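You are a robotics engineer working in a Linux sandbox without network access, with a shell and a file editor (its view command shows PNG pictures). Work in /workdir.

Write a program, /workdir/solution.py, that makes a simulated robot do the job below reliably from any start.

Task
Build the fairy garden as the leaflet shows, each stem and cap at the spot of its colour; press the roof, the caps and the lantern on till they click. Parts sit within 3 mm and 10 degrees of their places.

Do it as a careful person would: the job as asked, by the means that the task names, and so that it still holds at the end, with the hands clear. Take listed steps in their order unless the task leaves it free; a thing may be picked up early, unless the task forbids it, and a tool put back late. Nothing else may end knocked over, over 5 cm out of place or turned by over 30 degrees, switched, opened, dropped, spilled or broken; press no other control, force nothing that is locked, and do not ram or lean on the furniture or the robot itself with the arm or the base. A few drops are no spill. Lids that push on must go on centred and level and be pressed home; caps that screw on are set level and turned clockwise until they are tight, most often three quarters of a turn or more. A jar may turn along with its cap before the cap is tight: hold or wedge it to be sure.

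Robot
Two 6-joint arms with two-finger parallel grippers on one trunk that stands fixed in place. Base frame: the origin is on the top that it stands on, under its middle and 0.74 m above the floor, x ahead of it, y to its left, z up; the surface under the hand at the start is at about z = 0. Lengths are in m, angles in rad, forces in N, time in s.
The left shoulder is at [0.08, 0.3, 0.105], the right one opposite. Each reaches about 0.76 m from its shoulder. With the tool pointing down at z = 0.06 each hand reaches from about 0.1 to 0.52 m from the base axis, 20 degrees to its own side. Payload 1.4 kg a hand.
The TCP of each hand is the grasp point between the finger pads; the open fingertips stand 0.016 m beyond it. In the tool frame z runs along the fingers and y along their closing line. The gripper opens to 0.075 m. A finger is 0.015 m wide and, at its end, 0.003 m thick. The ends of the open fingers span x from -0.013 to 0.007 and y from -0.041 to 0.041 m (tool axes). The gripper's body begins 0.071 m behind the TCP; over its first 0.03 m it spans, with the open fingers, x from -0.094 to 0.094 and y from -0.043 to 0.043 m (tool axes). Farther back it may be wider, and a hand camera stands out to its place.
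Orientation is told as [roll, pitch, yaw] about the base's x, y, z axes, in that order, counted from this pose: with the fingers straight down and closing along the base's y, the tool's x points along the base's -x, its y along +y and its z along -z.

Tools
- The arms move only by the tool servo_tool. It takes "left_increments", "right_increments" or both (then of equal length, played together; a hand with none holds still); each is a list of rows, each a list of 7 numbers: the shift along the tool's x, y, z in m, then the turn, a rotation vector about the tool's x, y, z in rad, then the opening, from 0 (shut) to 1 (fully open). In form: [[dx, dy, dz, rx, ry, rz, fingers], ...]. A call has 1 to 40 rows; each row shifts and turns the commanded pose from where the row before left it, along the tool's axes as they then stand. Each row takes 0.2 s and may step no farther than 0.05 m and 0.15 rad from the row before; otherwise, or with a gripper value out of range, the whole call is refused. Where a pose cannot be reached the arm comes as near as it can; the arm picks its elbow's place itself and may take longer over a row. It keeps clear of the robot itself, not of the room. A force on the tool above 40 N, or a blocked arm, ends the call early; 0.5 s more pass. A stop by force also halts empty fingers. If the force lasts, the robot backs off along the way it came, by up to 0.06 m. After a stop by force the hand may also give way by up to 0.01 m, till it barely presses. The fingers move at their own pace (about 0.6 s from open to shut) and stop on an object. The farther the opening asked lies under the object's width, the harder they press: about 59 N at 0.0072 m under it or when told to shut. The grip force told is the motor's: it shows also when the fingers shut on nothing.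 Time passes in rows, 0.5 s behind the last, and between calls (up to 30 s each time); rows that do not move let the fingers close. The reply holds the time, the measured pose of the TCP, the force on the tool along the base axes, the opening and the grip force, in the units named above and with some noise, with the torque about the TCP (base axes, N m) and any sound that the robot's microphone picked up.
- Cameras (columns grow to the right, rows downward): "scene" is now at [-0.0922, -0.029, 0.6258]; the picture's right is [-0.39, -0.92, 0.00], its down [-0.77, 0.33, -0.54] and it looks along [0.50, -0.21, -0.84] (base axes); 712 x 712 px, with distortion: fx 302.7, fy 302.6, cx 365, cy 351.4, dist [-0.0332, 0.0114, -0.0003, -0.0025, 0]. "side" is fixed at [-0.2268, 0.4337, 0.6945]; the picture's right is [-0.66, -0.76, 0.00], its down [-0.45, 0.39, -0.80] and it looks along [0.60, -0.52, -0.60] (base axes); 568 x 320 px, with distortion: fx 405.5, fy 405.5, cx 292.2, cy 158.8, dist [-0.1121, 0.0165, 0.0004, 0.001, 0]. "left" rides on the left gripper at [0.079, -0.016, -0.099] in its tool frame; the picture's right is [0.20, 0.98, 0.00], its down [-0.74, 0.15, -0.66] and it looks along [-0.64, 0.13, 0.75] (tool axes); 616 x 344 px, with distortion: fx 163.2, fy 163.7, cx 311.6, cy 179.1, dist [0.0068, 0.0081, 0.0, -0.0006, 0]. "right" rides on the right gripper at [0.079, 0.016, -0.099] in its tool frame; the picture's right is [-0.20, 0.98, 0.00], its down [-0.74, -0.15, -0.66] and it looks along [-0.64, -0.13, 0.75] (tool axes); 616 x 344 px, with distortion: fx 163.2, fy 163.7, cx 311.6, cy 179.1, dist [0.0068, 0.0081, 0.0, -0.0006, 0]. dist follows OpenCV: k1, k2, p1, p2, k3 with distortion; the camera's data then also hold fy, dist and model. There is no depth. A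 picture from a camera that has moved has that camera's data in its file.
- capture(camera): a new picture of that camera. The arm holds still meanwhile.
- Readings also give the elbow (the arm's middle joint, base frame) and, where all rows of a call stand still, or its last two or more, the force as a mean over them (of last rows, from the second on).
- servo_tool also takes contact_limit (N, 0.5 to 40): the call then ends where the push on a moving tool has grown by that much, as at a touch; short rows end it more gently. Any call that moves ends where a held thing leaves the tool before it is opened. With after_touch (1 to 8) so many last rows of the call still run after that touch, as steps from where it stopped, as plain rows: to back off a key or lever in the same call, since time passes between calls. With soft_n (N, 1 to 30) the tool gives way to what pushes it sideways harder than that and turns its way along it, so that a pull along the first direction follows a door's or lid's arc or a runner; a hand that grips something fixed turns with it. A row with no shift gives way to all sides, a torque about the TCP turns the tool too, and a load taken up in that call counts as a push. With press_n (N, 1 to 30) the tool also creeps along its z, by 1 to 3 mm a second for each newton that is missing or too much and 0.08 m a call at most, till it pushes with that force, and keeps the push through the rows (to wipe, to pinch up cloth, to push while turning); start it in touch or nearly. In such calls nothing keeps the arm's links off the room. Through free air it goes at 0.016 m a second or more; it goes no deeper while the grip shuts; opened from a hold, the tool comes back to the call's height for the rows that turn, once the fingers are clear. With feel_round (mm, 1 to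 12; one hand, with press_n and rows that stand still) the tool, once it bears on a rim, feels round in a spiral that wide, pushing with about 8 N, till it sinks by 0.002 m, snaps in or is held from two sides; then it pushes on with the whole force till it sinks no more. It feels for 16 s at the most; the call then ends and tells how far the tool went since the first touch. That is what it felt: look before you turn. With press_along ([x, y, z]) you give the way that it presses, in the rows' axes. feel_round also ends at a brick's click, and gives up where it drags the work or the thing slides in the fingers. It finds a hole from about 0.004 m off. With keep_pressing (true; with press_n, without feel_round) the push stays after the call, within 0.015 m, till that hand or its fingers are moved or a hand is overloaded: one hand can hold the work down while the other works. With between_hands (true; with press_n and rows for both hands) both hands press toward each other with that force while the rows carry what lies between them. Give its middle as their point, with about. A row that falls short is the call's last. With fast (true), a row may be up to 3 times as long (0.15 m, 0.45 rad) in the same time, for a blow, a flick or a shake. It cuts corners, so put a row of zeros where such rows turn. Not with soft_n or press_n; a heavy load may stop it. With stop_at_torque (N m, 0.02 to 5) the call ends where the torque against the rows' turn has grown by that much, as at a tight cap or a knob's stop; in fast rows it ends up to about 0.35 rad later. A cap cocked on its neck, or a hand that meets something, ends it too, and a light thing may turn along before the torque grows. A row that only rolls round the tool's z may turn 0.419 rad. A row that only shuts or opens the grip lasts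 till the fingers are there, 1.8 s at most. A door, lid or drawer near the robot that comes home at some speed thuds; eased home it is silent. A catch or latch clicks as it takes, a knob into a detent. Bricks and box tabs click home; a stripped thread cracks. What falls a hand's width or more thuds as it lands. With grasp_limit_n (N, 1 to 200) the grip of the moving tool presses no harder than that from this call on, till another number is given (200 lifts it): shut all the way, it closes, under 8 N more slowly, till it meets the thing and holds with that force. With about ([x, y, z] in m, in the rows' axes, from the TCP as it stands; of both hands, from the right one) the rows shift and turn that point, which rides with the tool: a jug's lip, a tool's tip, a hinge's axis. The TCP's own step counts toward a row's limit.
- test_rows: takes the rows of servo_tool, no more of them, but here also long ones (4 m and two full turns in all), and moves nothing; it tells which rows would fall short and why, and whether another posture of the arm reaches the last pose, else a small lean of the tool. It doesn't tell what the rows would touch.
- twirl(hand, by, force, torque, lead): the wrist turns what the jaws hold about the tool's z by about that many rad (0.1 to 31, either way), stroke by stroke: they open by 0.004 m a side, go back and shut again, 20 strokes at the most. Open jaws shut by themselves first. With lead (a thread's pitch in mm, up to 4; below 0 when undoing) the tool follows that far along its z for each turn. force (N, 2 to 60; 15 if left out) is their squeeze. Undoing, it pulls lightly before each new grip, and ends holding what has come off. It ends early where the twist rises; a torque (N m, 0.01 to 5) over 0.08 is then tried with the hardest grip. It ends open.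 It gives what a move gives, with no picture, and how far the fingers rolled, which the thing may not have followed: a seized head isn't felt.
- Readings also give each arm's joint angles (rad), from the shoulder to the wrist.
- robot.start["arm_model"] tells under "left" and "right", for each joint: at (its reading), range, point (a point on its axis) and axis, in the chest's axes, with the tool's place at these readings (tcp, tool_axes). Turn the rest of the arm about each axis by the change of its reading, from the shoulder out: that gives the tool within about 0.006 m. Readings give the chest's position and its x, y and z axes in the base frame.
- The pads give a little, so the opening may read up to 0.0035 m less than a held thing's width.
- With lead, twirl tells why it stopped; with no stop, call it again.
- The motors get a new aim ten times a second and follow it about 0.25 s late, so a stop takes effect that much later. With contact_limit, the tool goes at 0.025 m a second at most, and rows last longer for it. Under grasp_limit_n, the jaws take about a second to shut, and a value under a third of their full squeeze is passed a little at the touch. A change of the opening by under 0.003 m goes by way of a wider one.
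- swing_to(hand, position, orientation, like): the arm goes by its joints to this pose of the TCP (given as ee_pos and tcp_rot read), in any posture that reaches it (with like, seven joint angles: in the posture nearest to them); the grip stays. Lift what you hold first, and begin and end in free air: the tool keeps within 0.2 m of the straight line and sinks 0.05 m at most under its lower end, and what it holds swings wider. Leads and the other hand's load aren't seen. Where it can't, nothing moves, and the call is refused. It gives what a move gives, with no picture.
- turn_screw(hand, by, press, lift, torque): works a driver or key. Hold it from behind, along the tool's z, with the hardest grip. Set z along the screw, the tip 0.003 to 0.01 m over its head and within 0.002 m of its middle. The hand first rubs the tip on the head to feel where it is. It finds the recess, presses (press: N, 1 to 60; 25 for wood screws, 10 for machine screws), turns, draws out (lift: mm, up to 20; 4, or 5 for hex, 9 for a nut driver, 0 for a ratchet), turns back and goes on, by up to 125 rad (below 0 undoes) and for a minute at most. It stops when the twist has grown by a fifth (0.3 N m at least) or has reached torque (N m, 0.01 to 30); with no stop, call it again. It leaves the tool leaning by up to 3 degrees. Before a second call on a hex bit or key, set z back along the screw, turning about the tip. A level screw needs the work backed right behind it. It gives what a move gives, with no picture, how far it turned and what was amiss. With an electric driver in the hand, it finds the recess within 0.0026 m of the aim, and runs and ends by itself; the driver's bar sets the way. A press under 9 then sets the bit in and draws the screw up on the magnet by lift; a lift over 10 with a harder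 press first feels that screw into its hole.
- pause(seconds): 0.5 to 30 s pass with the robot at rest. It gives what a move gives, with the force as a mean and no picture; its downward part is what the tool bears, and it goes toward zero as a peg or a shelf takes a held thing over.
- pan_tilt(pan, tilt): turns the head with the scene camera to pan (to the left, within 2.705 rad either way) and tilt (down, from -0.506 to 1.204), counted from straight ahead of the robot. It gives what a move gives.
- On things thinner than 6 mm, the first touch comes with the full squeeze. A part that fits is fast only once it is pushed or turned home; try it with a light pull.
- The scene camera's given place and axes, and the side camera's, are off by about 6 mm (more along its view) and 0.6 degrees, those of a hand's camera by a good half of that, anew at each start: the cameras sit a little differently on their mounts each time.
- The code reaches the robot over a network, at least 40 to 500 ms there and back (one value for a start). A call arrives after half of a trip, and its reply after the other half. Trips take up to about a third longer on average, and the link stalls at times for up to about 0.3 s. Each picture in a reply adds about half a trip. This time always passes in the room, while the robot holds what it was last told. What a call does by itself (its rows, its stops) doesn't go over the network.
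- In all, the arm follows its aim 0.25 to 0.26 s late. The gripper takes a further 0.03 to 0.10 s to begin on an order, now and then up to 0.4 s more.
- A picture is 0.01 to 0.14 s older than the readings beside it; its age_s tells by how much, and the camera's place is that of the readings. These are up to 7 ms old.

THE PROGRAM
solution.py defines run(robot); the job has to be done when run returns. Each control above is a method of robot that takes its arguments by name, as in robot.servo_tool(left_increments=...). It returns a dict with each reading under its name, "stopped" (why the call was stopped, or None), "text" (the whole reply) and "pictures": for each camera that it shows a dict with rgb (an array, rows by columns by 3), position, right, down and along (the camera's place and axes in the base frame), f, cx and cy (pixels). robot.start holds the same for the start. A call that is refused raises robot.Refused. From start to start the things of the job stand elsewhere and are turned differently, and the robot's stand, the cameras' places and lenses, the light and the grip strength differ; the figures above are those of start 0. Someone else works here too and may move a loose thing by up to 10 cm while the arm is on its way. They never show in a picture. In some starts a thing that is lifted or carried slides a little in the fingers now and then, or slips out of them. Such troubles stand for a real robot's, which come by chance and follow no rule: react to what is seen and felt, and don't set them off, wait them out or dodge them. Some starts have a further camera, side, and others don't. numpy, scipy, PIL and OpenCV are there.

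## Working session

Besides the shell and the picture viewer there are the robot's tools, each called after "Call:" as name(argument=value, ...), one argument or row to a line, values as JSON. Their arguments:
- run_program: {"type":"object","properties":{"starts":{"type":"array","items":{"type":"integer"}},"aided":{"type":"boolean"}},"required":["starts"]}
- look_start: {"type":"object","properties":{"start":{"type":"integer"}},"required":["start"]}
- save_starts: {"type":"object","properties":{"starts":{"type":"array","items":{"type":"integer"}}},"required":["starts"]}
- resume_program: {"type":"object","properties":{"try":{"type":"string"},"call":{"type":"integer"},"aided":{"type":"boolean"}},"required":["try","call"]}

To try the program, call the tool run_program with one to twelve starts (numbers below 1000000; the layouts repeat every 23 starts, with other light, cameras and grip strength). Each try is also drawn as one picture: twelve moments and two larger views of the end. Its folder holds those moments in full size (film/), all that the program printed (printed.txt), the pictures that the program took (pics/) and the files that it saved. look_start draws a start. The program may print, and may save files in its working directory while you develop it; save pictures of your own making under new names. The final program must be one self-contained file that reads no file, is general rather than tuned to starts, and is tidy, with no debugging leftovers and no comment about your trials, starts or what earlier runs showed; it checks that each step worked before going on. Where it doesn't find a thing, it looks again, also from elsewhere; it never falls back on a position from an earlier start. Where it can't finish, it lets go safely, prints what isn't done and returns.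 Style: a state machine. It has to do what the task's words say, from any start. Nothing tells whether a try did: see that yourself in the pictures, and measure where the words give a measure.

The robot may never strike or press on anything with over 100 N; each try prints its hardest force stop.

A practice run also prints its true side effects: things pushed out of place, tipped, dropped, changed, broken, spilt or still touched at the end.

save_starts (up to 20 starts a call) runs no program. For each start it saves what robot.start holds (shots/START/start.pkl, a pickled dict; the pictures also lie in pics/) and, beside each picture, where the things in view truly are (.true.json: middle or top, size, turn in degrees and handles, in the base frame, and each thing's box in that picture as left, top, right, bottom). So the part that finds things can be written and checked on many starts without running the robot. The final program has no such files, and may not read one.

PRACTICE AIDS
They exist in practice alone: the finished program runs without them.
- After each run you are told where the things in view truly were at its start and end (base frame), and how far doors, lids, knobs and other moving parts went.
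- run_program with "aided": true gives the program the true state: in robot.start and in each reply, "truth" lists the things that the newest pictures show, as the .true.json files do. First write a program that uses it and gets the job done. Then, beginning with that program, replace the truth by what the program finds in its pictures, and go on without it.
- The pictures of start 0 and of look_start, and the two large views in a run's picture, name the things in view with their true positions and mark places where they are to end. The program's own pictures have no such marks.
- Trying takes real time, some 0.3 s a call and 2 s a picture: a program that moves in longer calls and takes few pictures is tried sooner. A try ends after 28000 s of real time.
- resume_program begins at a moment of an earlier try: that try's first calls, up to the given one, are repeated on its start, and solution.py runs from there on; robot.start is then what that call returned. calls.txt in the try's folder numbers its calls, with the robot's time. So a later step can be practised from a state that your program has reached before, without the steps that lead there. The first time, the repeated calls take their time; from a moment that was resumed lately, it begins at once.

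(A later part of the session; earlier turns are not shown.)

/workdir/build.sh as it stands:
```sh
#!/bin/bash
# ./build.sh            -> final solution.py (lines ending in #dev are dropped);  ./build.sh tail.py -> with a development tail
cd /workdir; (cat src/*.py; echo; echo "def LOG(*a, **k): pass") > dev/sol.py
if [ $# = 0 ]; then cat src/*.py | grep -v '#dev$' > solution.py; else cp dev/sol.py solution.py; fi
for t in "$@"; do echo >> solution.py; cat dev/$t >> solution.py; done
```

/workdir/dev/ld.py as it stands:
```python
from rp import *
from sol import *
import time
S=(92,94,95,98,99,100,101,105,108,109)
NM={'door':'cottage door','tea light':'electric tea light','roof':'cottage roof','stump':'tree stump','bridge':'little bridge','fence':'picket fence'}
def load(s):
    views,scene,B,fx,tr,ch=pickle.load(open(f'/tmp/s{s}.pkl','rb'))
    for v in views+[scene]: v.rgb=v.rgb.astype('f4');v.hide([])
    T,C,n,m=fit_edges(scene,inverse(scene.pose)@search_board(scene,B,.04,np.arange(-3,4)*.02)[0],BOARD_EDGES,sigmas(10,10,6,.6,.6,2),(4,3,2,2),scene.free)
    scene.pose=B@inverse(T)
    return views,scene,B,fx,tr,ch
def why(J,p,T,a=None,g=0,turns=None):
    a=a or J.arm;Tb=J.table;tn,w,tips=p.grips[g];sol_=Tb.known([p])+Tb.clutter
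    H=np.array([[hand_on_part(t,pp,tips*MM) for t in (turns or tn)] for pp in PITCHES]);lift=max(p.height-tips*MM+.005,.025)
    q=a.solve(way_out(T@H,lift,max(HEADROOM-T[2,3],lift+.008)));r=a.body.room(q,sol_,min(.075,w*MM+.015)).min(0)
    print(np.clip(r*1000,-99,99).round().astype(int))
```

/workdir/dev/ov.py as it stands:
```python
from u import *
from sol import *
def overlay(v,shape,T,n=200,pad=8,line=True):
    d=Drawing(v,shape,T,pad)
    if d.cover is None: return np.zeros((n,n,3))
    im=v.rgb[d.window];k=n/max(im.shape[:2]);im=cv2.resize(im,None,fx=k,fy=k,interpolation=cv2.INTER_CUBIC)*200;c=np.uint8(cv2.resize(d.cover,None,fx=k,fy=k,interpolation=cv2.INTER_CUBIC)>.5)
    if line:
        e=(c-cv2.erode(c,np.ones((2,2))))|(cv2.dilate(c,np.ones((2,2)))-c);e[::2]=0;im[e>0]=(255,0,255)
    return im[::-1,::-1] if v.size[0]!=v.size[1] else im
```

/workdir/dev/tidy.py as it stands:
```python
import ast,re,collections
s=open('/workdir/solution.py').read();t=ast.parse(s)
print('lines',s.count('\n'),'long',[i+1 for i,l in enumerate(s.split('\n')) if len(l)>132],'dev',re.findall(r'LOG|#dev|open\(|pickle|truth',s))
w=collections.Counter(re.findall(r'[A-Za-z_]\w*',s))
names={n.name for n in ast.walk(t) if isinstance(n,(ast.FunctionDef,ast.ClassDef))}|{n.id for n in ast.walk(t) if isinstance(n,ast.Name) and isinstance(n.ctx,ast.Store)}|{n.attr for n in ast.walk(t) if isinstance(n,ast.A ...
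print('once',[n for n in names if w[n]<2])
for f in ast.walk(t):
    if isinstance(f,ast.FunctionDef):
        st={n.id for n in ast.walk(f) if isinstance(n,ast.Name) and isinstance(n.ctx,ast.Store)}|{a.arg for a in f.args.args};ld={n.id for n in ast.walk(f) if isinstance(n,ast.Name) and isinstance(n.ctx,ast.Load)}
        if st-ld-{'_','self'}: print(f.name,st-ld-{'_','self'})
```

Call:
run_program(
  starts=[275,276,277,278,279,280,281,282,283,284],
  aided=true,
)

```text
start 275: the program ran to its end; ended at 335 s after 197 calls; force stops 0; side effects: none; picture: runs/040_start275/film.png
truly, at the start (base frame, m): garden base middle [0.271, -0.294, 0.015], turned -96.0 degrees; electric tea light middle [0.123, -0.134, 0.017], turned -98.0 degrees; lower storey middle [0.301, -0.078, 0.023], turned -81.0 degrees; upper storey middle [0.39, -0.09, 0.019], turned -82.0 degrees; chimney pot middle [0.433, -0.173, 0.01], turned -73.0 degrees; cottage door middle [0.226, 0.008, 0.025], turned -80.0 degrees; picket fence middle [0.265, 0.015, 0.021], turned -80.0 degrees; picket fence middle [0.305, 0.022, 0.021], turned -80.0 degrees; picket fence middle [0.344, 0.029, 0.021], turned -80.0 degrees; tall stem middle [0.372, -0.496, 0.03], turned -111.0 degrees; medium stem middle [0.384, -0.57, 0.023], turned -73.0 degrees; short stem middle [0.508, -0.557, 0.016], turned -83.0 degrees; lamp post middle [0.429, -0.455, 0.033], turned -59.0 degrees; tree stump middle [0.563, -0.532, 0.01], turned -100.0 degrees; little bridge middle [0.157, -0.563, 0.016], turned -110.0 degrees; cottage roof middle [0.493, 0.02, 0.032], turned -105.0 degrees
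truly, at the end (base frame, m): garden base middle [0.271, -0.294, 0.015], turned -96.0 degrees; electric tea light middle [0.123, -0.134, 0.017], turned -98.0 degrees; lower storey middle [0.301, -0.078, 0.023], turned -81.0 degrees; upper storey middle [0.39, -0.09, 0.019], turned -82.0 degrees; chimney pot middle [0.433, -0.173, 0.01], turned -73.0 degrees; cottage door middle [0.223, 0.008, 0.024], turned -80.0 degrees; picket fence middle [0.208, -0.185, 0.029], turned -95.0 degrees; picket fence middle [0.202, -0.241, 0.029], turned 83.0 degrees; picket fence middle [0.19, -0.347, 0.029], turned 84.0 degrees; tall stem middle [0.372, -0.496, 0.03], turned -111.0 degrees; medium stem middle [0.384, -0.57, 0.023], turned -73.0 degrees; short stem middle [0.508, -0.557, 0.016], turned -83.0 degrees; lamp post middle [0.429, -0.455, 0.033], turned -59.0 degrees; tree stump middle [0.563, -0.532, 0.01], turned -100.0 degrees; cottage roof middle [0.493, 0.02, 0.032], turned -105.0 degrees; toadstool cap middle [0.308, -0.482, 0.012], turned -91.0 degrees
askew -0.24
fence: it has slid in the fingers
come_again
askew 0.17
fence: it has slid in the fingers
recover
cpu 18 calls 198

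start 276: the program ran to its end; ended at 339 s after 194 calls; force stops 0; side effects: none; picture: runs/040_start276/film.png
truly, at the start (base frame, m): garden base middle [0.327, -0.189, 0.015], turned -78.0 degrees; electric tea light middle [0.139, -0.073, 0.017], turned -102.0 degrees; lower storey middle [0.286, 0.013, 0.023], turned -90.0 degrees; upper storey middle [0.38, 0.015, 0.019], turned -90.0 degrees; chimney pot middle [0.44, 0.014, 0.01], turned -62.0 degrees; cottage door middle [0.213, 0.12, 0.025], turned -99.0 degrees; picket fence middle [0.253, 0.113, 0.021], turned -99.0 degrees; picket fence middle [0.292, 0.107, 0.021], turned -99.0 degrees; picket fence middle [0.332, 0.101, 0.021], turned -99.0 degrees; tall stem middle [0.38, -0.407, 0.03], turned -107.0 degrees; medium stem middle [0.406, -0.474, 0.023], turned -66.0 degrees; short stem middle [0.419, -0.525, 0.016], turned -106.0 degrees; lamp post middle [0.428, -0.388, 0.033], turned -85.0 degrees; tree stump middle [0.489, -0.52, 0.01], turned -89.0 degrees; little bridge middle [0.151, -0.373, 0.016], turned -98.0 degrees; cottage roof middle [0.462, 0.111, 0.032], turned -76.0 degrees
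truly, at the end (base frame, m): garden base middle [0.327, -0.189, 0.015], turned -78.0 degrees; electric tea light middle [0.139, -0.073, 0.017], turned -102.0 degrees; lower storey middle [0.286, 0.013, 0.023], turned -90.0 degrees; upper storey middle [0.38, 0.015, 0.019], turned -90.0 degrees; chimney pot middle [0.44, 0.014, 0.01], turned -62.0 degrees; cottage door middle [0.213, 0.12, 0.025], turned -99.0 degrees; picket fence middle [0.245, -0.16, 0.029], turned -78.0 degrees; picket fence middle [0.267, -0.265, 0.029], turned 102.0 degrees; picket fence middle [0.233, -0.105, 0.029], turned 102.0 degrees; tall stem middle [0.38, -0.407, 0.03], turned -107.0 degrees; medium stem middle [0.406, -0.474, 0.023], turned -66.0 degrees; short stem middle [0.419, -0.525, 0.016], turned -106.0 degrees; lamp post middle [0.428, -0.388, 0.033], turned -85.0 degrees; tree stump middle [0.489, -0.52, 0.01], turned -89.0 degrees; little bridge middle [0.151, -0.373, 0.016], turned -98.0 degrees; cottage roof middle [0.462, 0.111, 0.032], turned -76.0 degrees
askew 0.24
askew -0.24
fence: it has slid in the fingers
recover
askew 0.17
cpu 19 calls 195

start 277: the program ran to its end; ended at 305 s after 176 calls; force stops 0; side effects: none; picture: runs/040_start277/film.png
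truly, at the start (base frame, m): garden base middle [0.259, -0.284, 0.015], turned -91.0 degrees; electric tea light middle [0.182, -0.09, 0.017], turned -99.0 degrees; lower storey middle [0.28, -0.095, 0.023], turned -92.0 degrees; upper storey middle [0.361, -0.091, 0.019], turned -115.0 degrees; chimney pot middle [0.45, -0.098, 0.01], turned -93.0 degrees; cottage door middle [0.232, -0.001, 0.025], turned -81.0 degrees; picket fence middle [0.272, 0.005, 0.021], turned -81.0 degrees; picket fence middle [0.311, 0.011, 0.021], turned -81.0 degrees; picket fence middle [0.351, 0.017, 0.021], turned -81.0 degrees; tall stem middle [0.37, -0.489, 0.03], turned -127.0 degrees; medium stem middle [0.403, -0.535, 0.023], turned -95.0 degrees; short stem middle [0.362, -0.637, 0.016], turned -128.0 degrees; lamp post middle [0.423, -0.384, 0.033], turned -59.0 degrees; tree stump middle [0.497, -0.555, 0.01], turned -98.0 degrees; little bridge middle [0.109, -0.478, 0.016], turned -95.0 degrees; cottage roof middle [0.431, 0.023, 0.032], turned -96.0 degrees
truly, at the end (base frame, m): garden base middle [0.259, -0.284, 0.015], turned -91.0 degrees; electric tea light middle [0.182, -0.09, 0.017], turned -99.0 degrees; lower storey middle [0.28, -0.095, 0.023], turned -92.0 degrees; upper storey middle [0.361, -0.091, 0.019], turned -115.0 degrees; chimney pot middle [0.45, -0.098, 0.01], turned -93.0 degrees; cottage door middle [0.233, -0.001, 0.025], turned -81.0 degrees; picket fence middle [0.184, -0.344, 0.029], turned 89.0 degrees; picket fence middle [0.188, -0.18, 0.029], turned -91.0 degrees; picket fence middle [0.186, -0.236, 0.029], turned -91.0 degrees; tall stem middle [0.37, -0.489, 0.03], turned -127.0 degrees; medium stem middle [0.403, -0.535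, 0.023], turned -95.0 degrees; short stem middle [0.362, -0.637, 0.016], turned -128.0 degrees; lamp post middle [0.423, -0.384, 0.033], turned -59.0 degrees; tree stump middle [0.497, -0.555, 0.01], turned -98.0 degrees; cottage roof middle [0.431, 0.023, 0.032], turned -96.0 degrees; toadstool cap middle [0.309, -0.482, 0.012], turned -89.0 degrees
askew 0.17
askew 0.24
fence: it has slid in the fingers
recover
askew 0.17
cpu 17 calls 177

start 278: the program ran to its end; ended at 420 s after 221 calls; force stops 0; side effects: none; picture: runs/040_start278/film.png
truly, at the start (base frame, m): garden base middle [0.293, -0.344, 0.015], turned -86.0 degrees; electric tea light middle [0.208, -0.131, 0.017], turned -113.0 degrees; lower storey middle [0.287, -0.139, 0.023], turned -84.0 degrees; upper storey middle [0.391, -0.146, 0.019], turned -98.0 degrees; chimney pot middle [0.392, -0.056, 0.01], turned -92.0 degrees; cottage door middle [0.227, -0.044, 0.025], turned -94.0 degrees; picket fence middle [0.267, -0.046, 0.021], turned -94.0 degrees; picket fence middle [0.307, -0.049, 0.021], turned -94.0 degrees; picket fence middle [0.347, -0.051, 0.021], turned -94.0 degrees; tall stem middle [0.44, -0.43, 0.03], turned -64.0 degrees; medium stem middle [0.44, -0.495, 0.023], turned -98.0 degrees; short stem middle [0.393, -0.588, 0.016], turned -87.0 degrees; lamp post middle [0.501, -0.558, 0.033], turned -114.0 degrees; tree stump middle [0.477, -0.692, 0.01], turned -127.0 degrees; little bridge middle [0.129, -0.518, 0.016], turned -68.0 degrees; cottage roof middle [0.471, -0.027, 0.032], turned -89.0 degrees
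truly, at the end (base frame, m): garden base middle [0.293, -0.344, 0.015], turned -86.0 degrees; electric tea light middle [0.208, -0.131, 0.017], turned -113.0 degrees; lower storey middle [0.246, -0.168, 0.023], turned -86.0 degrees; upper storey middle [0.391, -0.146, 0.019], turned -98.0 degrees; chimney pot middle [0.392, -0.056, 0.01], turned -92.0 degrees; cottage door middle [0.228, -0.045, 0.025], turned -94.0 degrees; picket fence middle [0.216, -0.303, 0.029], turned 94.0 degrees; picket fence middle [0.224, -0.411, 0.029], turned -86.0 degrees; picket fence middle [0.212, -0.247, 0.029], turned 94.0 degrees; tall stem middle [0.44, -0.43, 0.03], turned -64.0 degrees; medium stem middle [0.44, -0.495, 0.023], turned -98.0 degrees; short stem middle [0.393, -0.588, 0.016], turned -87.0 degrees; lamp post middle [0.501, -0.558, 0.033], turned -114.0 degrees; tree stump middle [0.477, -0.692, 0.01], turned -127.0 degrees; cottage roof middle [0.471, -0.027, 0.032], turned -89.0 degrees; toadstool cap middle [0.29, -0.54, 0.012], turned -71.0 degrees
askew 0.24
fence: it has slid in the fingers
recover
askew -0.24
fence: it has slid in the fingers
recover
askew 0.17
cpu 37 calls 222

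start 279: the program ran to its end; ended at 512 s after 326 calls; force stops 0; side effects: none; picture: runs/040_start279/film.png
truly, at the start (base frame, m): garden base middle [0.307, -0.083, 0.015], turned -83.0 degrees; electric tea light middle [0.138, -0.017, 0.017], turned -118.0 degrees; lower storey middle [0.275, 0.122, 0.023], turned -88.0 degrees; upper storey middle [0.348, 0.14, 0.019], turned -91.0 degrees; chimney pot middle [0.474, 0.13, 0.01], turned -90.0 degrees; cottage door middle [0.161, 0.206, 0.025], turned -91.0 degrees; picket fence middle [0.201, 0.206, 0.021], turned -91.0 degrees; picket fence middle [0.241, 0.205, 0.021], turned -91.0 degrees; picket fence middle [0.281, 0.204, 0.021], turned -91.0 degrees; tall stem middle [0.463, -0.198, 0.03], turned -64.0 degrees; medium stem middle [0.315, -0.386, 0.023], turned -117.0 degrees; short stem middle [0.367, -0.431, 0.016], turned -81.0 degrees; lamp post middle [0.363, -0.347, 0.033], turned -126.0 degrees; tree stump middle [0.441, -0.422, 0.01], turned -64.0 degrees; little bridge middle [0.144, -0.355, 0.016], turned -115.0 degrees; cottage roof middle [0.545, 0.181, 0.032], turned -85.0 degrees
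truly, at the end (base frame, m): garden base middle [0.307, -0.083, 0.015], turned -83.0 degrees; electric tea light middle [0.138, -0.017, 0.017], turned -118.0 degrees; lower storey middle [0.275, 0.122, 0.023], turned -88.0 degrees; upper storey middle [0.348, 0.14, 0.019], turned -91.0 degrees; chimney pot middle [0.474, 0.13, 0.01], turned -90.0 degrees; cottage door middle [0.167, 0.206, 0.024], turned -91.0 degrees; picket fence middle [0.221, 0.009, 0.029], turned -82.0 degrees; picket fence middle [0.229, -0.047, 0.029], turned -83.0 degrees; picket fence middle [0.242, -0.154, 0.029], turned 97.0 degrees; tall stem middle [0.463, -0.198, 0.03], turned -64.0 degrees; medium stem middle [0.315, -0.386, 0.023], turned -117.0 degrees; short stem middle [0.367, -0.431, 0.016], turned -81.0 degrees; lamp post middle [0.363, -0.347, 0.033], turned -126.0 degrees; tree stump middle [0.441, -0.422, 0.01], turned -64.0 degrees; little bridge middle [0.144, -0.355, 0.016], turned -115.0 degrees; cottage roof middle [0.545, 0.181, 0.032], turned -85.0 degrees
askew -0.24
fence: it has slid in the fingers
come_again
askew 0.17
cpu 21 calls 327

start 280: the program ran to its end; ended at 281 s after 170 calls; force stops 0; side effects: none; picture: runs/040_start280/film.png
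truly, at the start (base frame, m): garden base middle [0.347, -0.288, 0.015], turned -91.0 degrees; electric tea light middle [0.101, -0.147, 0.017], turned -118.0 degrees; lower storey middle [0.31, -0.101, 0.023], turned -89.0 degrees; upper storey middle [0.4, -0.097, 0.019], turned -79.0 degrees; chimney pot middle [0.457, -0.077, 0.01], turned -92.0 degrees; cottage door middle [0.205, 0.01, 0.025], turned -94.0 degrees; picket fence middle [0.244, 0.007, 0.021], turned -94.0 degrees; picket fence middle [0.284, 0.004, 0.021], turned -94.0 degrees; picket fence middle [0.324, 0.001, 0.021], turned -94.0 degrees; tall stem middle [0.265, -0.485, 0.03], turned -53.0 degrees; medium stem middle [0.362, -0.527, 0.023], turned -108.0 degrees; short stem middle [0.315, -0.577, 0.016], turned -114.0 degrees; lamp post middle [0.448, -0.492, 0.033], turned -107.0 degrees; tree stump middle [0.572, -0.584, 0.01], turned -122.0 degrees; little bridge middle [0.172, -0.522, 0.016], turned -77.0 degrees; cottage roof middle [0.436, 0.023, 0.032], turned -79.0 degrees
truly, at the end (base frame, m): garden base middle [0.347, -0.288, 0.015], turned -91.0 degrees; electric tea light middle [0.101, -0.147, 0.017], turned -118.0 degrees; lower storey middle [0.31, -0.101, 0.023], turned -89.0 degrees; upper storey middle [0.4, -0.097, 0.019], turned -79.0 degrees; chimney pot middle [0.457, -0.077, 0.01], turned -92.0 degrees; cottage door middle [0.205, 0.01, 0.025], turned -93.0 degrees; picket fence middle [0.275, -0.185, 0.029], turned -91.0 degrees; picket fence middle [0.274, -0.241, 0.029], turned -91.0 degrees; picket fence middle [0.272, -0.349, 0.029], turned -91.0 degrees; tall stem middle [0.265, -0.485, 0.03], turned -53.0 degrees; medium stem middle [0.362, -0.527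, 0.023], turned -108.0 degrees; short stem middle [0.315, -0.577, 0.016], turned -114.0 degrees; lamp post middle [0.448, -0.492, 0.033], turned -107.0 degrees; tree stump middle [0.572, -0.584, 0.01], turned -122.0 degrees; little bridge middle [0.172, -0.522, 0.016], turned -77.0 degrees; cottage roof middle [0.436, 0.023, 0.032], turned -79.0 degrees
askew 0.17
askew 0.24
askew -0.24
fence: it has slid in the fingers
come_again
cpu 16 calls 171

start 281: the program ran to its end; ended at 377 s after 206 calls; force stops 0; side effects: none; picture: runs/040_start281/film.png
truly, at the start (base frame, m): garden base middle [0.346, -0.195, 0.015], turned -79.0 degrees; electric tea light middle [0.181, -0.082, 0.017], turned -85.0 degrees; lower storey middle [0.31, 0.056, 0.023], turned -91.0 degrees; upper storey middle [0.397, 0.025, 0.019], turned -99.0 degrees; chimney pot middle [0.405, 0.089, 0.01], turned -72.0 degrees; cottage door middle [0.131, 0.114, 0.025], turned -90.0 degrees; picket fence middle [0.171, 0.114, 0.021], turned -90.0 degrees; picket fence middle [0.211, 0.114, 0.021], turned -90.0 degrees; picket fence middle [0.251, 0.114, 0.021], turned -90.0 degrees; tall stem middle [0.386, -0.388, 0.03], turned -116.0 degrees; medium stem middle [0.343, -0.455, 0.023], turned -123.0 degrees; short stem middle [0.356, -0.509, 0.016], turned -88.0 degrees; lamp post middle [0.45, -0.411, 0.033], turned -98.0 degrees; tree stump middle [0.429, -0.505, 0.01], turned -63.0 degrees; cottage roof middle [0.542, 0.088, 0.032], turned -72.0 degrees; toadstool cap middle [0.306, -0.396, 0.012], turned -83.0 degrees
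truly, at the end (base frame, m): garden base middle [0.346, -0.195, 0.015], turned -79.0 degrees; electric tea light middle [0.181, -0.082, 0.017], turned -85.0 degrees; lower storey middle [0.31, 0.056, 0.023], turned -91.0 degrees; upper storey middle [0.397, 0.025, 0.019], turned -99.0 degrees; chimney pot middle [0.405, 0.089, 0.01], turned -72.0 degrees; cottage door middle [0.132, 0.114, 0.025], turned -90.0 degrees; picket fence middle [0.255, -0.108, 0.029], turned -79.0 degrees; picket fence middle [0.265, -0.163, 0.029], turned 101.0 degrees; picket fence middle [0.285, -0.269, 0.029], turned 101.0 degrees; tall stem middle [0.386, -0.388, 0.03], turned -116.0 degrees; medium stem middle [0.343, -0.455, 0.023], turned -123.0 degrees; short stem middle [0.356, -0.509, 0.016], turned -88.0 degrees; lamp post middle [0.45, -0.411, 0.033], turned -98.0 degrees; tree stump middle [0.429, -0.505, 0.01], turned -63.0 degrees; cottage roof middle [0.542, 0.088, 0.032], turned -72.0 degrees; toadstool cap middle [0.306, -0.396, 0.012], turned -83.0 degrees
askew 0.17
fence: it has slid in the fingers
come_again
askew 0.24
fence: it has slid in the fingers
recover
askew -0.24
cpu 20 calls 207

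start 282: the program ran to its end; ended at 610 s after 311 calls; force stops 0; side effects: none; picture: runs/040_start282/film.png
truly, at the start (base frame, m): garden base middle [0.288, -0.086, 0.015], turned -89.0 degrees; electric tea light middle [0.215, 0.094, 0.017], turned -98.0 degrees; lower storey middle [0.29, 0.115, 0.023], turned -56.0 degrees; upper storey middle [0.384, 0.108, 0.019], turned -109.0 degrees; chimney pot middle [0.43, 0.039, 0.01], turned -116.0 degrees; cottage door middle [0.196, 0.212, 0.025], turned -87.0 degrees; picket fence middle [0.236, 0.214, 0.021], turned -87.0 degrees; picket fence middle [0.276, 0.216, 0.021], turned -87.0 degrees; picket fence middle [0.316, 0.218, 0.021], turned -87.0 degrees; tall stem middle [0.433, -0.208, 0.03], turned -92.0 degrees; medium stem middle [0.401, -0.32, 0.023], turned -60.0 degrees; short stem middle [0.414, -0.453, 0.016], turned -95.0 degrees; lamp post middle [0.393, -0.271, 0.033], turned -64.0 degrees; tree stump middle [0.489, -0.432, 0.01], turned -54.0 degrees; little bridge middle [0.165, -0.355, 0.016], turned -65.0 degrees; cottage roof middle [0.442, 0.224, 0.032], turned -99.0 degrees
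truly, at the end (base frame, m): garden base middle [0.288, -0.086, 0.015], turned -89.0 degrees; electric tea light middle [0.215, 0.094, 0.017], turned -98.0 degrees; lower storey middle [0.29, 0.115, 0.023], turned -56.0 degrees; upper storey middle [0.384, 0.108, 0.019], turned -109.0 degrees; chimney pot middle [0.43, 0.039, 0.01], turned -116.0 degrees; cottage door middle [0.197, 0.212, 0.025], turned -87.0 degrees; picket fence middle [0.213, 0.014, 0.029], turned -89.0 degrees; picket fence middle [0.214, -0.041, 0.029], turned -88.0 degrees; picket fence middle [0.215, -0.149, 0.029], turned 92.0 degrees; tall stem middle [0.433, -0.208, 0.03], turned -92.0 degrees; medium stem middle [0.401, -0.32, 0.023], turned -60.0 degrees; short stem middle [0.414, -0.453, 0.016], turned -95.0 degrees; lamp post middle [0.393, -0.271, 0.033], turned -64.0 degrees; tree stump middle [0.489, -0.432, 0.01], turned -54.0 degrees; little bridge middle [0.165, -0.355, 0.016], turned -65.0 degrees; cottage roof middle [0.442, 0.224, 0.032], turned -99.0 degrees
askew 0.17
askew 0.24
fence: it has slid in the fingers
recover
askew -0.24
fence: it has slid in the fingers
recover
cpu 22 calls 312

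start 283: the program ran to its end; ended at 230 s after 129 calls; force stops 0; side effects: none; picture: runs/040_start283/film.png
truly, at the start (base frame, m): garden base middle [0.259, -0.336, 0.015], turned -93.0 degrees; electric tea light middle [0.152, -0.149, 0.017], turned -61.0 degrees; lower storey middle [0.288, -0.14, 0.023], turned -123.0 degrees; upper storey middle [0.452, -0.251, 0.019], turned -112.0 degrees; chimney pot middle [0.356, -0.15, 0.01], turned -93.0 degrees; cottage door middle [0.087, -0.059, 0.025], turned -71.0 degrees; picket fence middle [0.125, -0.046, 0.021], turned -71.0 degrees; picket fence middle [0.163, -0.033, 0.021], turned -71.0 degrees; picket fence middle [0.201, -0.02, 0.021], turned -71.0 degrees; tall stem middle [0.476, -0.473, 0.03], turned -80.0 degrees; medium stem middle [0.436, -0.487, 0.023], turned -96.0 degrees; short stem middle [0.465, -0.65, 0.016], turned -97.0 degrees; lamp post middle [0.481, -0.531, 0.033], turned -58.0 degrees; tree stump middle [0.445, -0.699, 0.01], turned -85.0 degrees; little bridge middle [0.33, -0.545, 0.016], turned -103.0 degrees; cottage roof middle [0.484, -0.025, 0.032], turned -86.0 degrees
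truly, at the end (base frame, m): garden base middle [0.259, -0.336, 0.015], turned -93.0 degrees; electric tea light middle [0.152, -0.149, 0.017], turned -61.0 degrees; lower storey middle [0.288, -0.14, 0.023], turned -123.0 degrees; upper storey middle [0.452, -0.251, 0.019], turned -112.0 degrees; chimney pot middle [0.356, -0.15, 0.01], turned -93.0 degrees; cottage door middle [0.086, -0.056, 0.025], turned -72.0 degrees; picket fence middle [0.188, -0.287, 0.029], turned -93.0 degrees; picket fence middle [0.19, -0.231, 0.029], turned -93.0 degrees; picket fence middle [0.182, -0.395, 0.029], turned 87.0 degrees; tall stem middle [0.476, -0.473, 0.03], turned -80.0 degrees; medium stem middle [0.436, -0.487, 0.023], turned -96.0 degrees; short stem middle [0.465, -0.65, 0.016], turned -97.0 degrees; lamp post middle [0.481, -0.531, 0.033], turned -58.0 degrees; tree stump middle [0.445, -0.699, 0.01], turned -85.0 degrees; little bridge middle [0.33, -0.545, 0.016], turned -103.0 degrees; cottage roof middle [0.484, -0.025, 0.032], turned -86.0 degrees
askew 0.17
askew 0.24
cpu 17 calls 130

start 284: the program ran to its end; ended at 411 s after 258 calls; force stops 0; side effects: none; picture: runs/040_start284/film.png
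truly, at the start (base frame, m): garden base middle [0.296, -0.247, 0.015], turned -84.0 degrees; electric tea light middle [0.08, -0.105, 0.017], turned -69.0 degrees; lower storey middle [0.239, -0.039, 0.023], turned -82.0 degrees; upper storey middle [0.316, 0.002, 0.019], turned -102.0 degrees; chimney pot middle [0.431, -0.028, 0.01], turned -110.0 degrees; cottage door middle [0.135, 0.047, 0.025], turned -90.0 degrees; picket fence middle [0.175, 0.047, 0.021], turned -90.0 degrees; picket fence middle [0.215, 0.047, 0.021], turned -90.0 degrees; picket fence middle [0.255, 0.047, 0.021], turned -90.0 degrees; tall stem middle [0.351, -0.432, 0.03], turned -68.0 degrees; medium stem middle [0.288, -0.438, 0.023], turned -79.0 degrees; short stem middle [0.327, -0.533, 0.016], turned -66.0 degrees; lamp post middle [0.409, -0.45, 0.033], turned -86.0 degrees; tree stump middle [0.413, -0.562, 0.01], turned -113.0 degrees; little bridge middle [0.066, -0.452, 0.016], turned -86.0 degrees; cottage roof middle [0.415, 0.057, 0.032], turned -76.0 degrees
truly, at the end (base frame, m): garden base middle [0.296, -0.247, 0.015], turned -84.0 degrees; electric tea light middle [0.08, -0.105, 0.017], turned -69.0 degrees; lower storey middle [0.239, -0.039, 0.023], turned -82.0 degrees; upper storey middle [0.316, 0.002, 0.019], turned -102.0 degrees; chimney pot middle [0.431, -0.028, 0.01], turned -110.0 degrees; cottage door middle [0.135, 0.047, 0.025], turned -89.0 degrees; picket fence middle [0.212, -0.154, 0.029], turned -84.0 degrees; picket fence middle [0.218, -0.209, 0.029], turned -84.0 degrees; picket fence middle [0.23, -0.316, 0.029], turned 96.0 degrees; tall stem middle [0.351, -0.432, 0.03], turned -68.0 degrees; medium stem middle [0.288, -0.438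, 0.023], turned -79.0 degrees; short stem middle [0.327, -0.533, 0.016], turned -66.0 degrees; lamp post middle [0.409, -0.45, 0.033], turned -86.0 degrees; tree stump middle [0.413, -0.562, 0.01], turned -113.0 degrees; little bridge middle [0.066, -0.452, 0.016], turned -86.0 degrees; cottage roof middle [0.415, 0.057, 0.032], turned -76.0 degrees
askew 0.24
fence: it has slid in the fingers
come_again
askew -0.24
fence: it has slid in the fingers
recover
askew 0.17
cpu 20 calls 259
```

```bash
cd /workdir && cp /tmp/solution036.py solution.py; cd dev; for s in 275 276 277 278 279 280 281 282 283 284; do python3 lg.py 040_start$s; done
```

```text
040_start275  | 42 fence r s14 p-0.15 t90 r5/9 1.2 !68 align it has slid in the f 1.4 3.0 6.1 F5/0.3 F10/-1.2 | 96 fence r s9 p-0.35 t90 r5/3 3.0 4.5 !127 align it has slid in the f | 136 fence r s-13 p-0.50 t180 r9/9 2.5 5.8 F5/0.8 F10/-2.0 | 167 fence r s-7 p0.00 t0 r9/9 3.6 6.9 F5/-0.3
040_start276  | 42 fence r s11 p0.15 t-90 r8/9 [rev fence q0.41 2mm] 3.1 7.2 F5/-1.2 S(0.3 -4.2 -0.9)c0.9 V q1.45(-0.3 -3.1 -0.0|0.0 0.0 -0.4) | 85 fence r s10 p0.05 t-90 r8/2 2.9 4.4 !114 align it has slid in the f | 124 fence r s13 p0.10 t-90 r8/9 2.9 7.3 F5/-1.1 V q1.15(0.2 3.6 -0.0|-0.0 -0.0 0.3) | 167 fence r s-13 p-0.65 t180 r9/9 3.7 7.4 F5/-0.5
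040_start277  | 42 fence r s14 p-0.05 t90 r6/9 2.9 6.5 F5/0.2 V q1.34(0.0 -3.5 -0.0|0.0 0.0 0.5) | 79 fence r s11 p-0.15 t90 r7/3 0.3 !101 align it has slid in the f | 110 fence r s9 p0.55 t-90 r8/9 3.0 6.2 F5/0.1 S(-0.4 -3.7 0.8)c0.6 V q1.23(0.2 3.0 -0.0|-0.1 0.0 0.0) | 149 fence r s-7 p0.00 t180 r9/9 3.3 6.1 F5/0.8 F10/0.6 S(1.0 -0.1 1.5)c0.9
040_start278  | 42 fence r s15 p-0.10 t90 r8/8 0.4 !69 align it has slid in the f | 78 fence r s15 p0.00 t90 r8/7 [rev lower storey q0.02 26mm] | 89 fence r s15 p0.00 t90 r8/7 0.4 !113 align it has slid in the f | 122 fence r s15 p-0.05 t90 r8/9 3.1 4.8 F5/0.3 V q1.05(0.1 -4.1 -0.0|0.0 0.0 0.1) | 164 fence r s-7 p0.00 t-0 r9/9 4.5 F5/0.9 F10/0.4 | 194 fence r s-7 p0.00 t180 r9/9 4.0 6.7 F5/-0.0
040_start279  | 43 fence l s10 p0.00 t90 r7/9 | 61 fence l s15 p0.00 t90 r7/9 1.5 1.6 !86 align it has slid in the f 6.7 F5/0.2 S(-0.8 1.1 0.7)c0.8 | 106 fence l s11 p-0.15 t90 r8/3 5.5 F5/1.2 F10/-1.8 V q1.26(-0.4 -3.9 -0.0|0.0 -0.0 -0.3) | 147 fence l s-12 p-0.35 t180 r9/9 0.8 1.8 2.0 0.9 0.8 1.7 1.9 0.9 1.0 1.1 1.1 0.9 0.7 0.5 0.9 0.6 1.0 -0.2 5.0 F5/-0.5
040_start280  | 43 fence r s15 p-0.05 t90 r8/9 4.2 9.1 F5/-2.6 V q1.09(-0.5 -3.8 0.0|0.0 0.0 -0.0) V q1.09(0.4 -3.6 -0.0|0.0 0.0 0.4) | 92 fence r s12 p-0.05 t90 r8/2 3.2 6.2 F5/-0.1 S(0.8 -2.4 0.1)c0.9 | 120 fence r s15 p-0.10 t90 r8/9 1.7 2.4 !149 align it has slid in the f 2.7 5.6 F5/1.4 F10/-0.4
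040_start281  | 42 fence r s14 p-0.05 t90 r8/9 3.9 4.6 F5/3.1 F10/2.8 S(0.9 -2.8 3.4)c0.1 !79 align it has slid in the f 2.6 7.3 F5/-0.9 | 96 fence r s11 p-0.10 t90 r8/3 0.6 !124 align it has slid in the f | 134 fence r s14 p-0.05 t-90 r8/9 3.5 7.3 F5/-0.5 V q1.22(0.2 4.1 -0.0|-0.0 -0.0 0.5) | 176 fence r s-7 p0.00 t0 r9/9 3.7 7.6 F5/-0.7
040_start282  | 43 fence l s10 p0.00 t90 r8/8 | 60 fence l s15 p-0.05 t90 r8/9 5.6 F5/1.0 F10/-3.5 V q1.23(0.3 -4.2 -0.0|0.0 -0.0 -0.2) | 102 fence l s11 p-0.10 t90 r8/3 3.1 3.3 !135 align it has slid in the f | 144 fence l s6 p0.15 t90 r3/4 0.8 !172 align it has slid in the f | 181 fence l s-6 p-0.10 t0 r9/9 2.1 2.4 0.6 0.8 4.2 7.0 F5/-1.0 | 237 fence l s-9 p-0.35 t180 r9/9 0.3 1.1 1.1 1.1 0.8 2.4 6.8 F5/-1.0
040_start283  | 42 fence r s15 p-0.05 t90 r8/9 3.1 5.7 F5/1.1 F10/-0.9 | 70 fence r s9 p0.30 t90 r6/3 3.3 8.0 F5/-1.4 S(0.3 -5.1 -1.0)c0.9 | 101 fence r s-6 p0.00 t180 r9/9 2.6 6.7 F5/0.0
040_start284  | 42 fence r s15 p-0.05 t90 r8/9 2.7 3.2 !73 align it has slid in the f 2.5 3.0 1.6 2.6 F5/3.6 F10/0.8 S(1.0 1.8 1.0)c0.1 0.7 2.9 5.5 F5/-1.4 F10/-3.8 S(0.7 1.6 -2.7)c1.0 | 133 fence r s12 p-0.10 t90 r8/3 0.9 !163 align it has slid in the f | 172 fence r s14 p0.05 t-90 r8/9 2.5 5.4 F5/1.0 F10/0.3 S(0.1 -2.6 0.1)c0.9 V q0.93(0.2 3.8 0.0|-0.0 -0.0 0.0) | 213 fence r s-13 p-0.50 t180 r7/9 [rev fence q0.42 10mm] 0.2 3.8 7.1 F5/0.5
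```

```bash
cd /workdir && ./build.sh && python3 dev/tidy.py && python3 -c "import solution" && cp solution.py /tmp/solution041.py && cp -r src /tmp/src041 && grep -c -E "LOG|open\(|pickle" solution.py
```

```text
lines 2545 long [] dev []
once []
0
```

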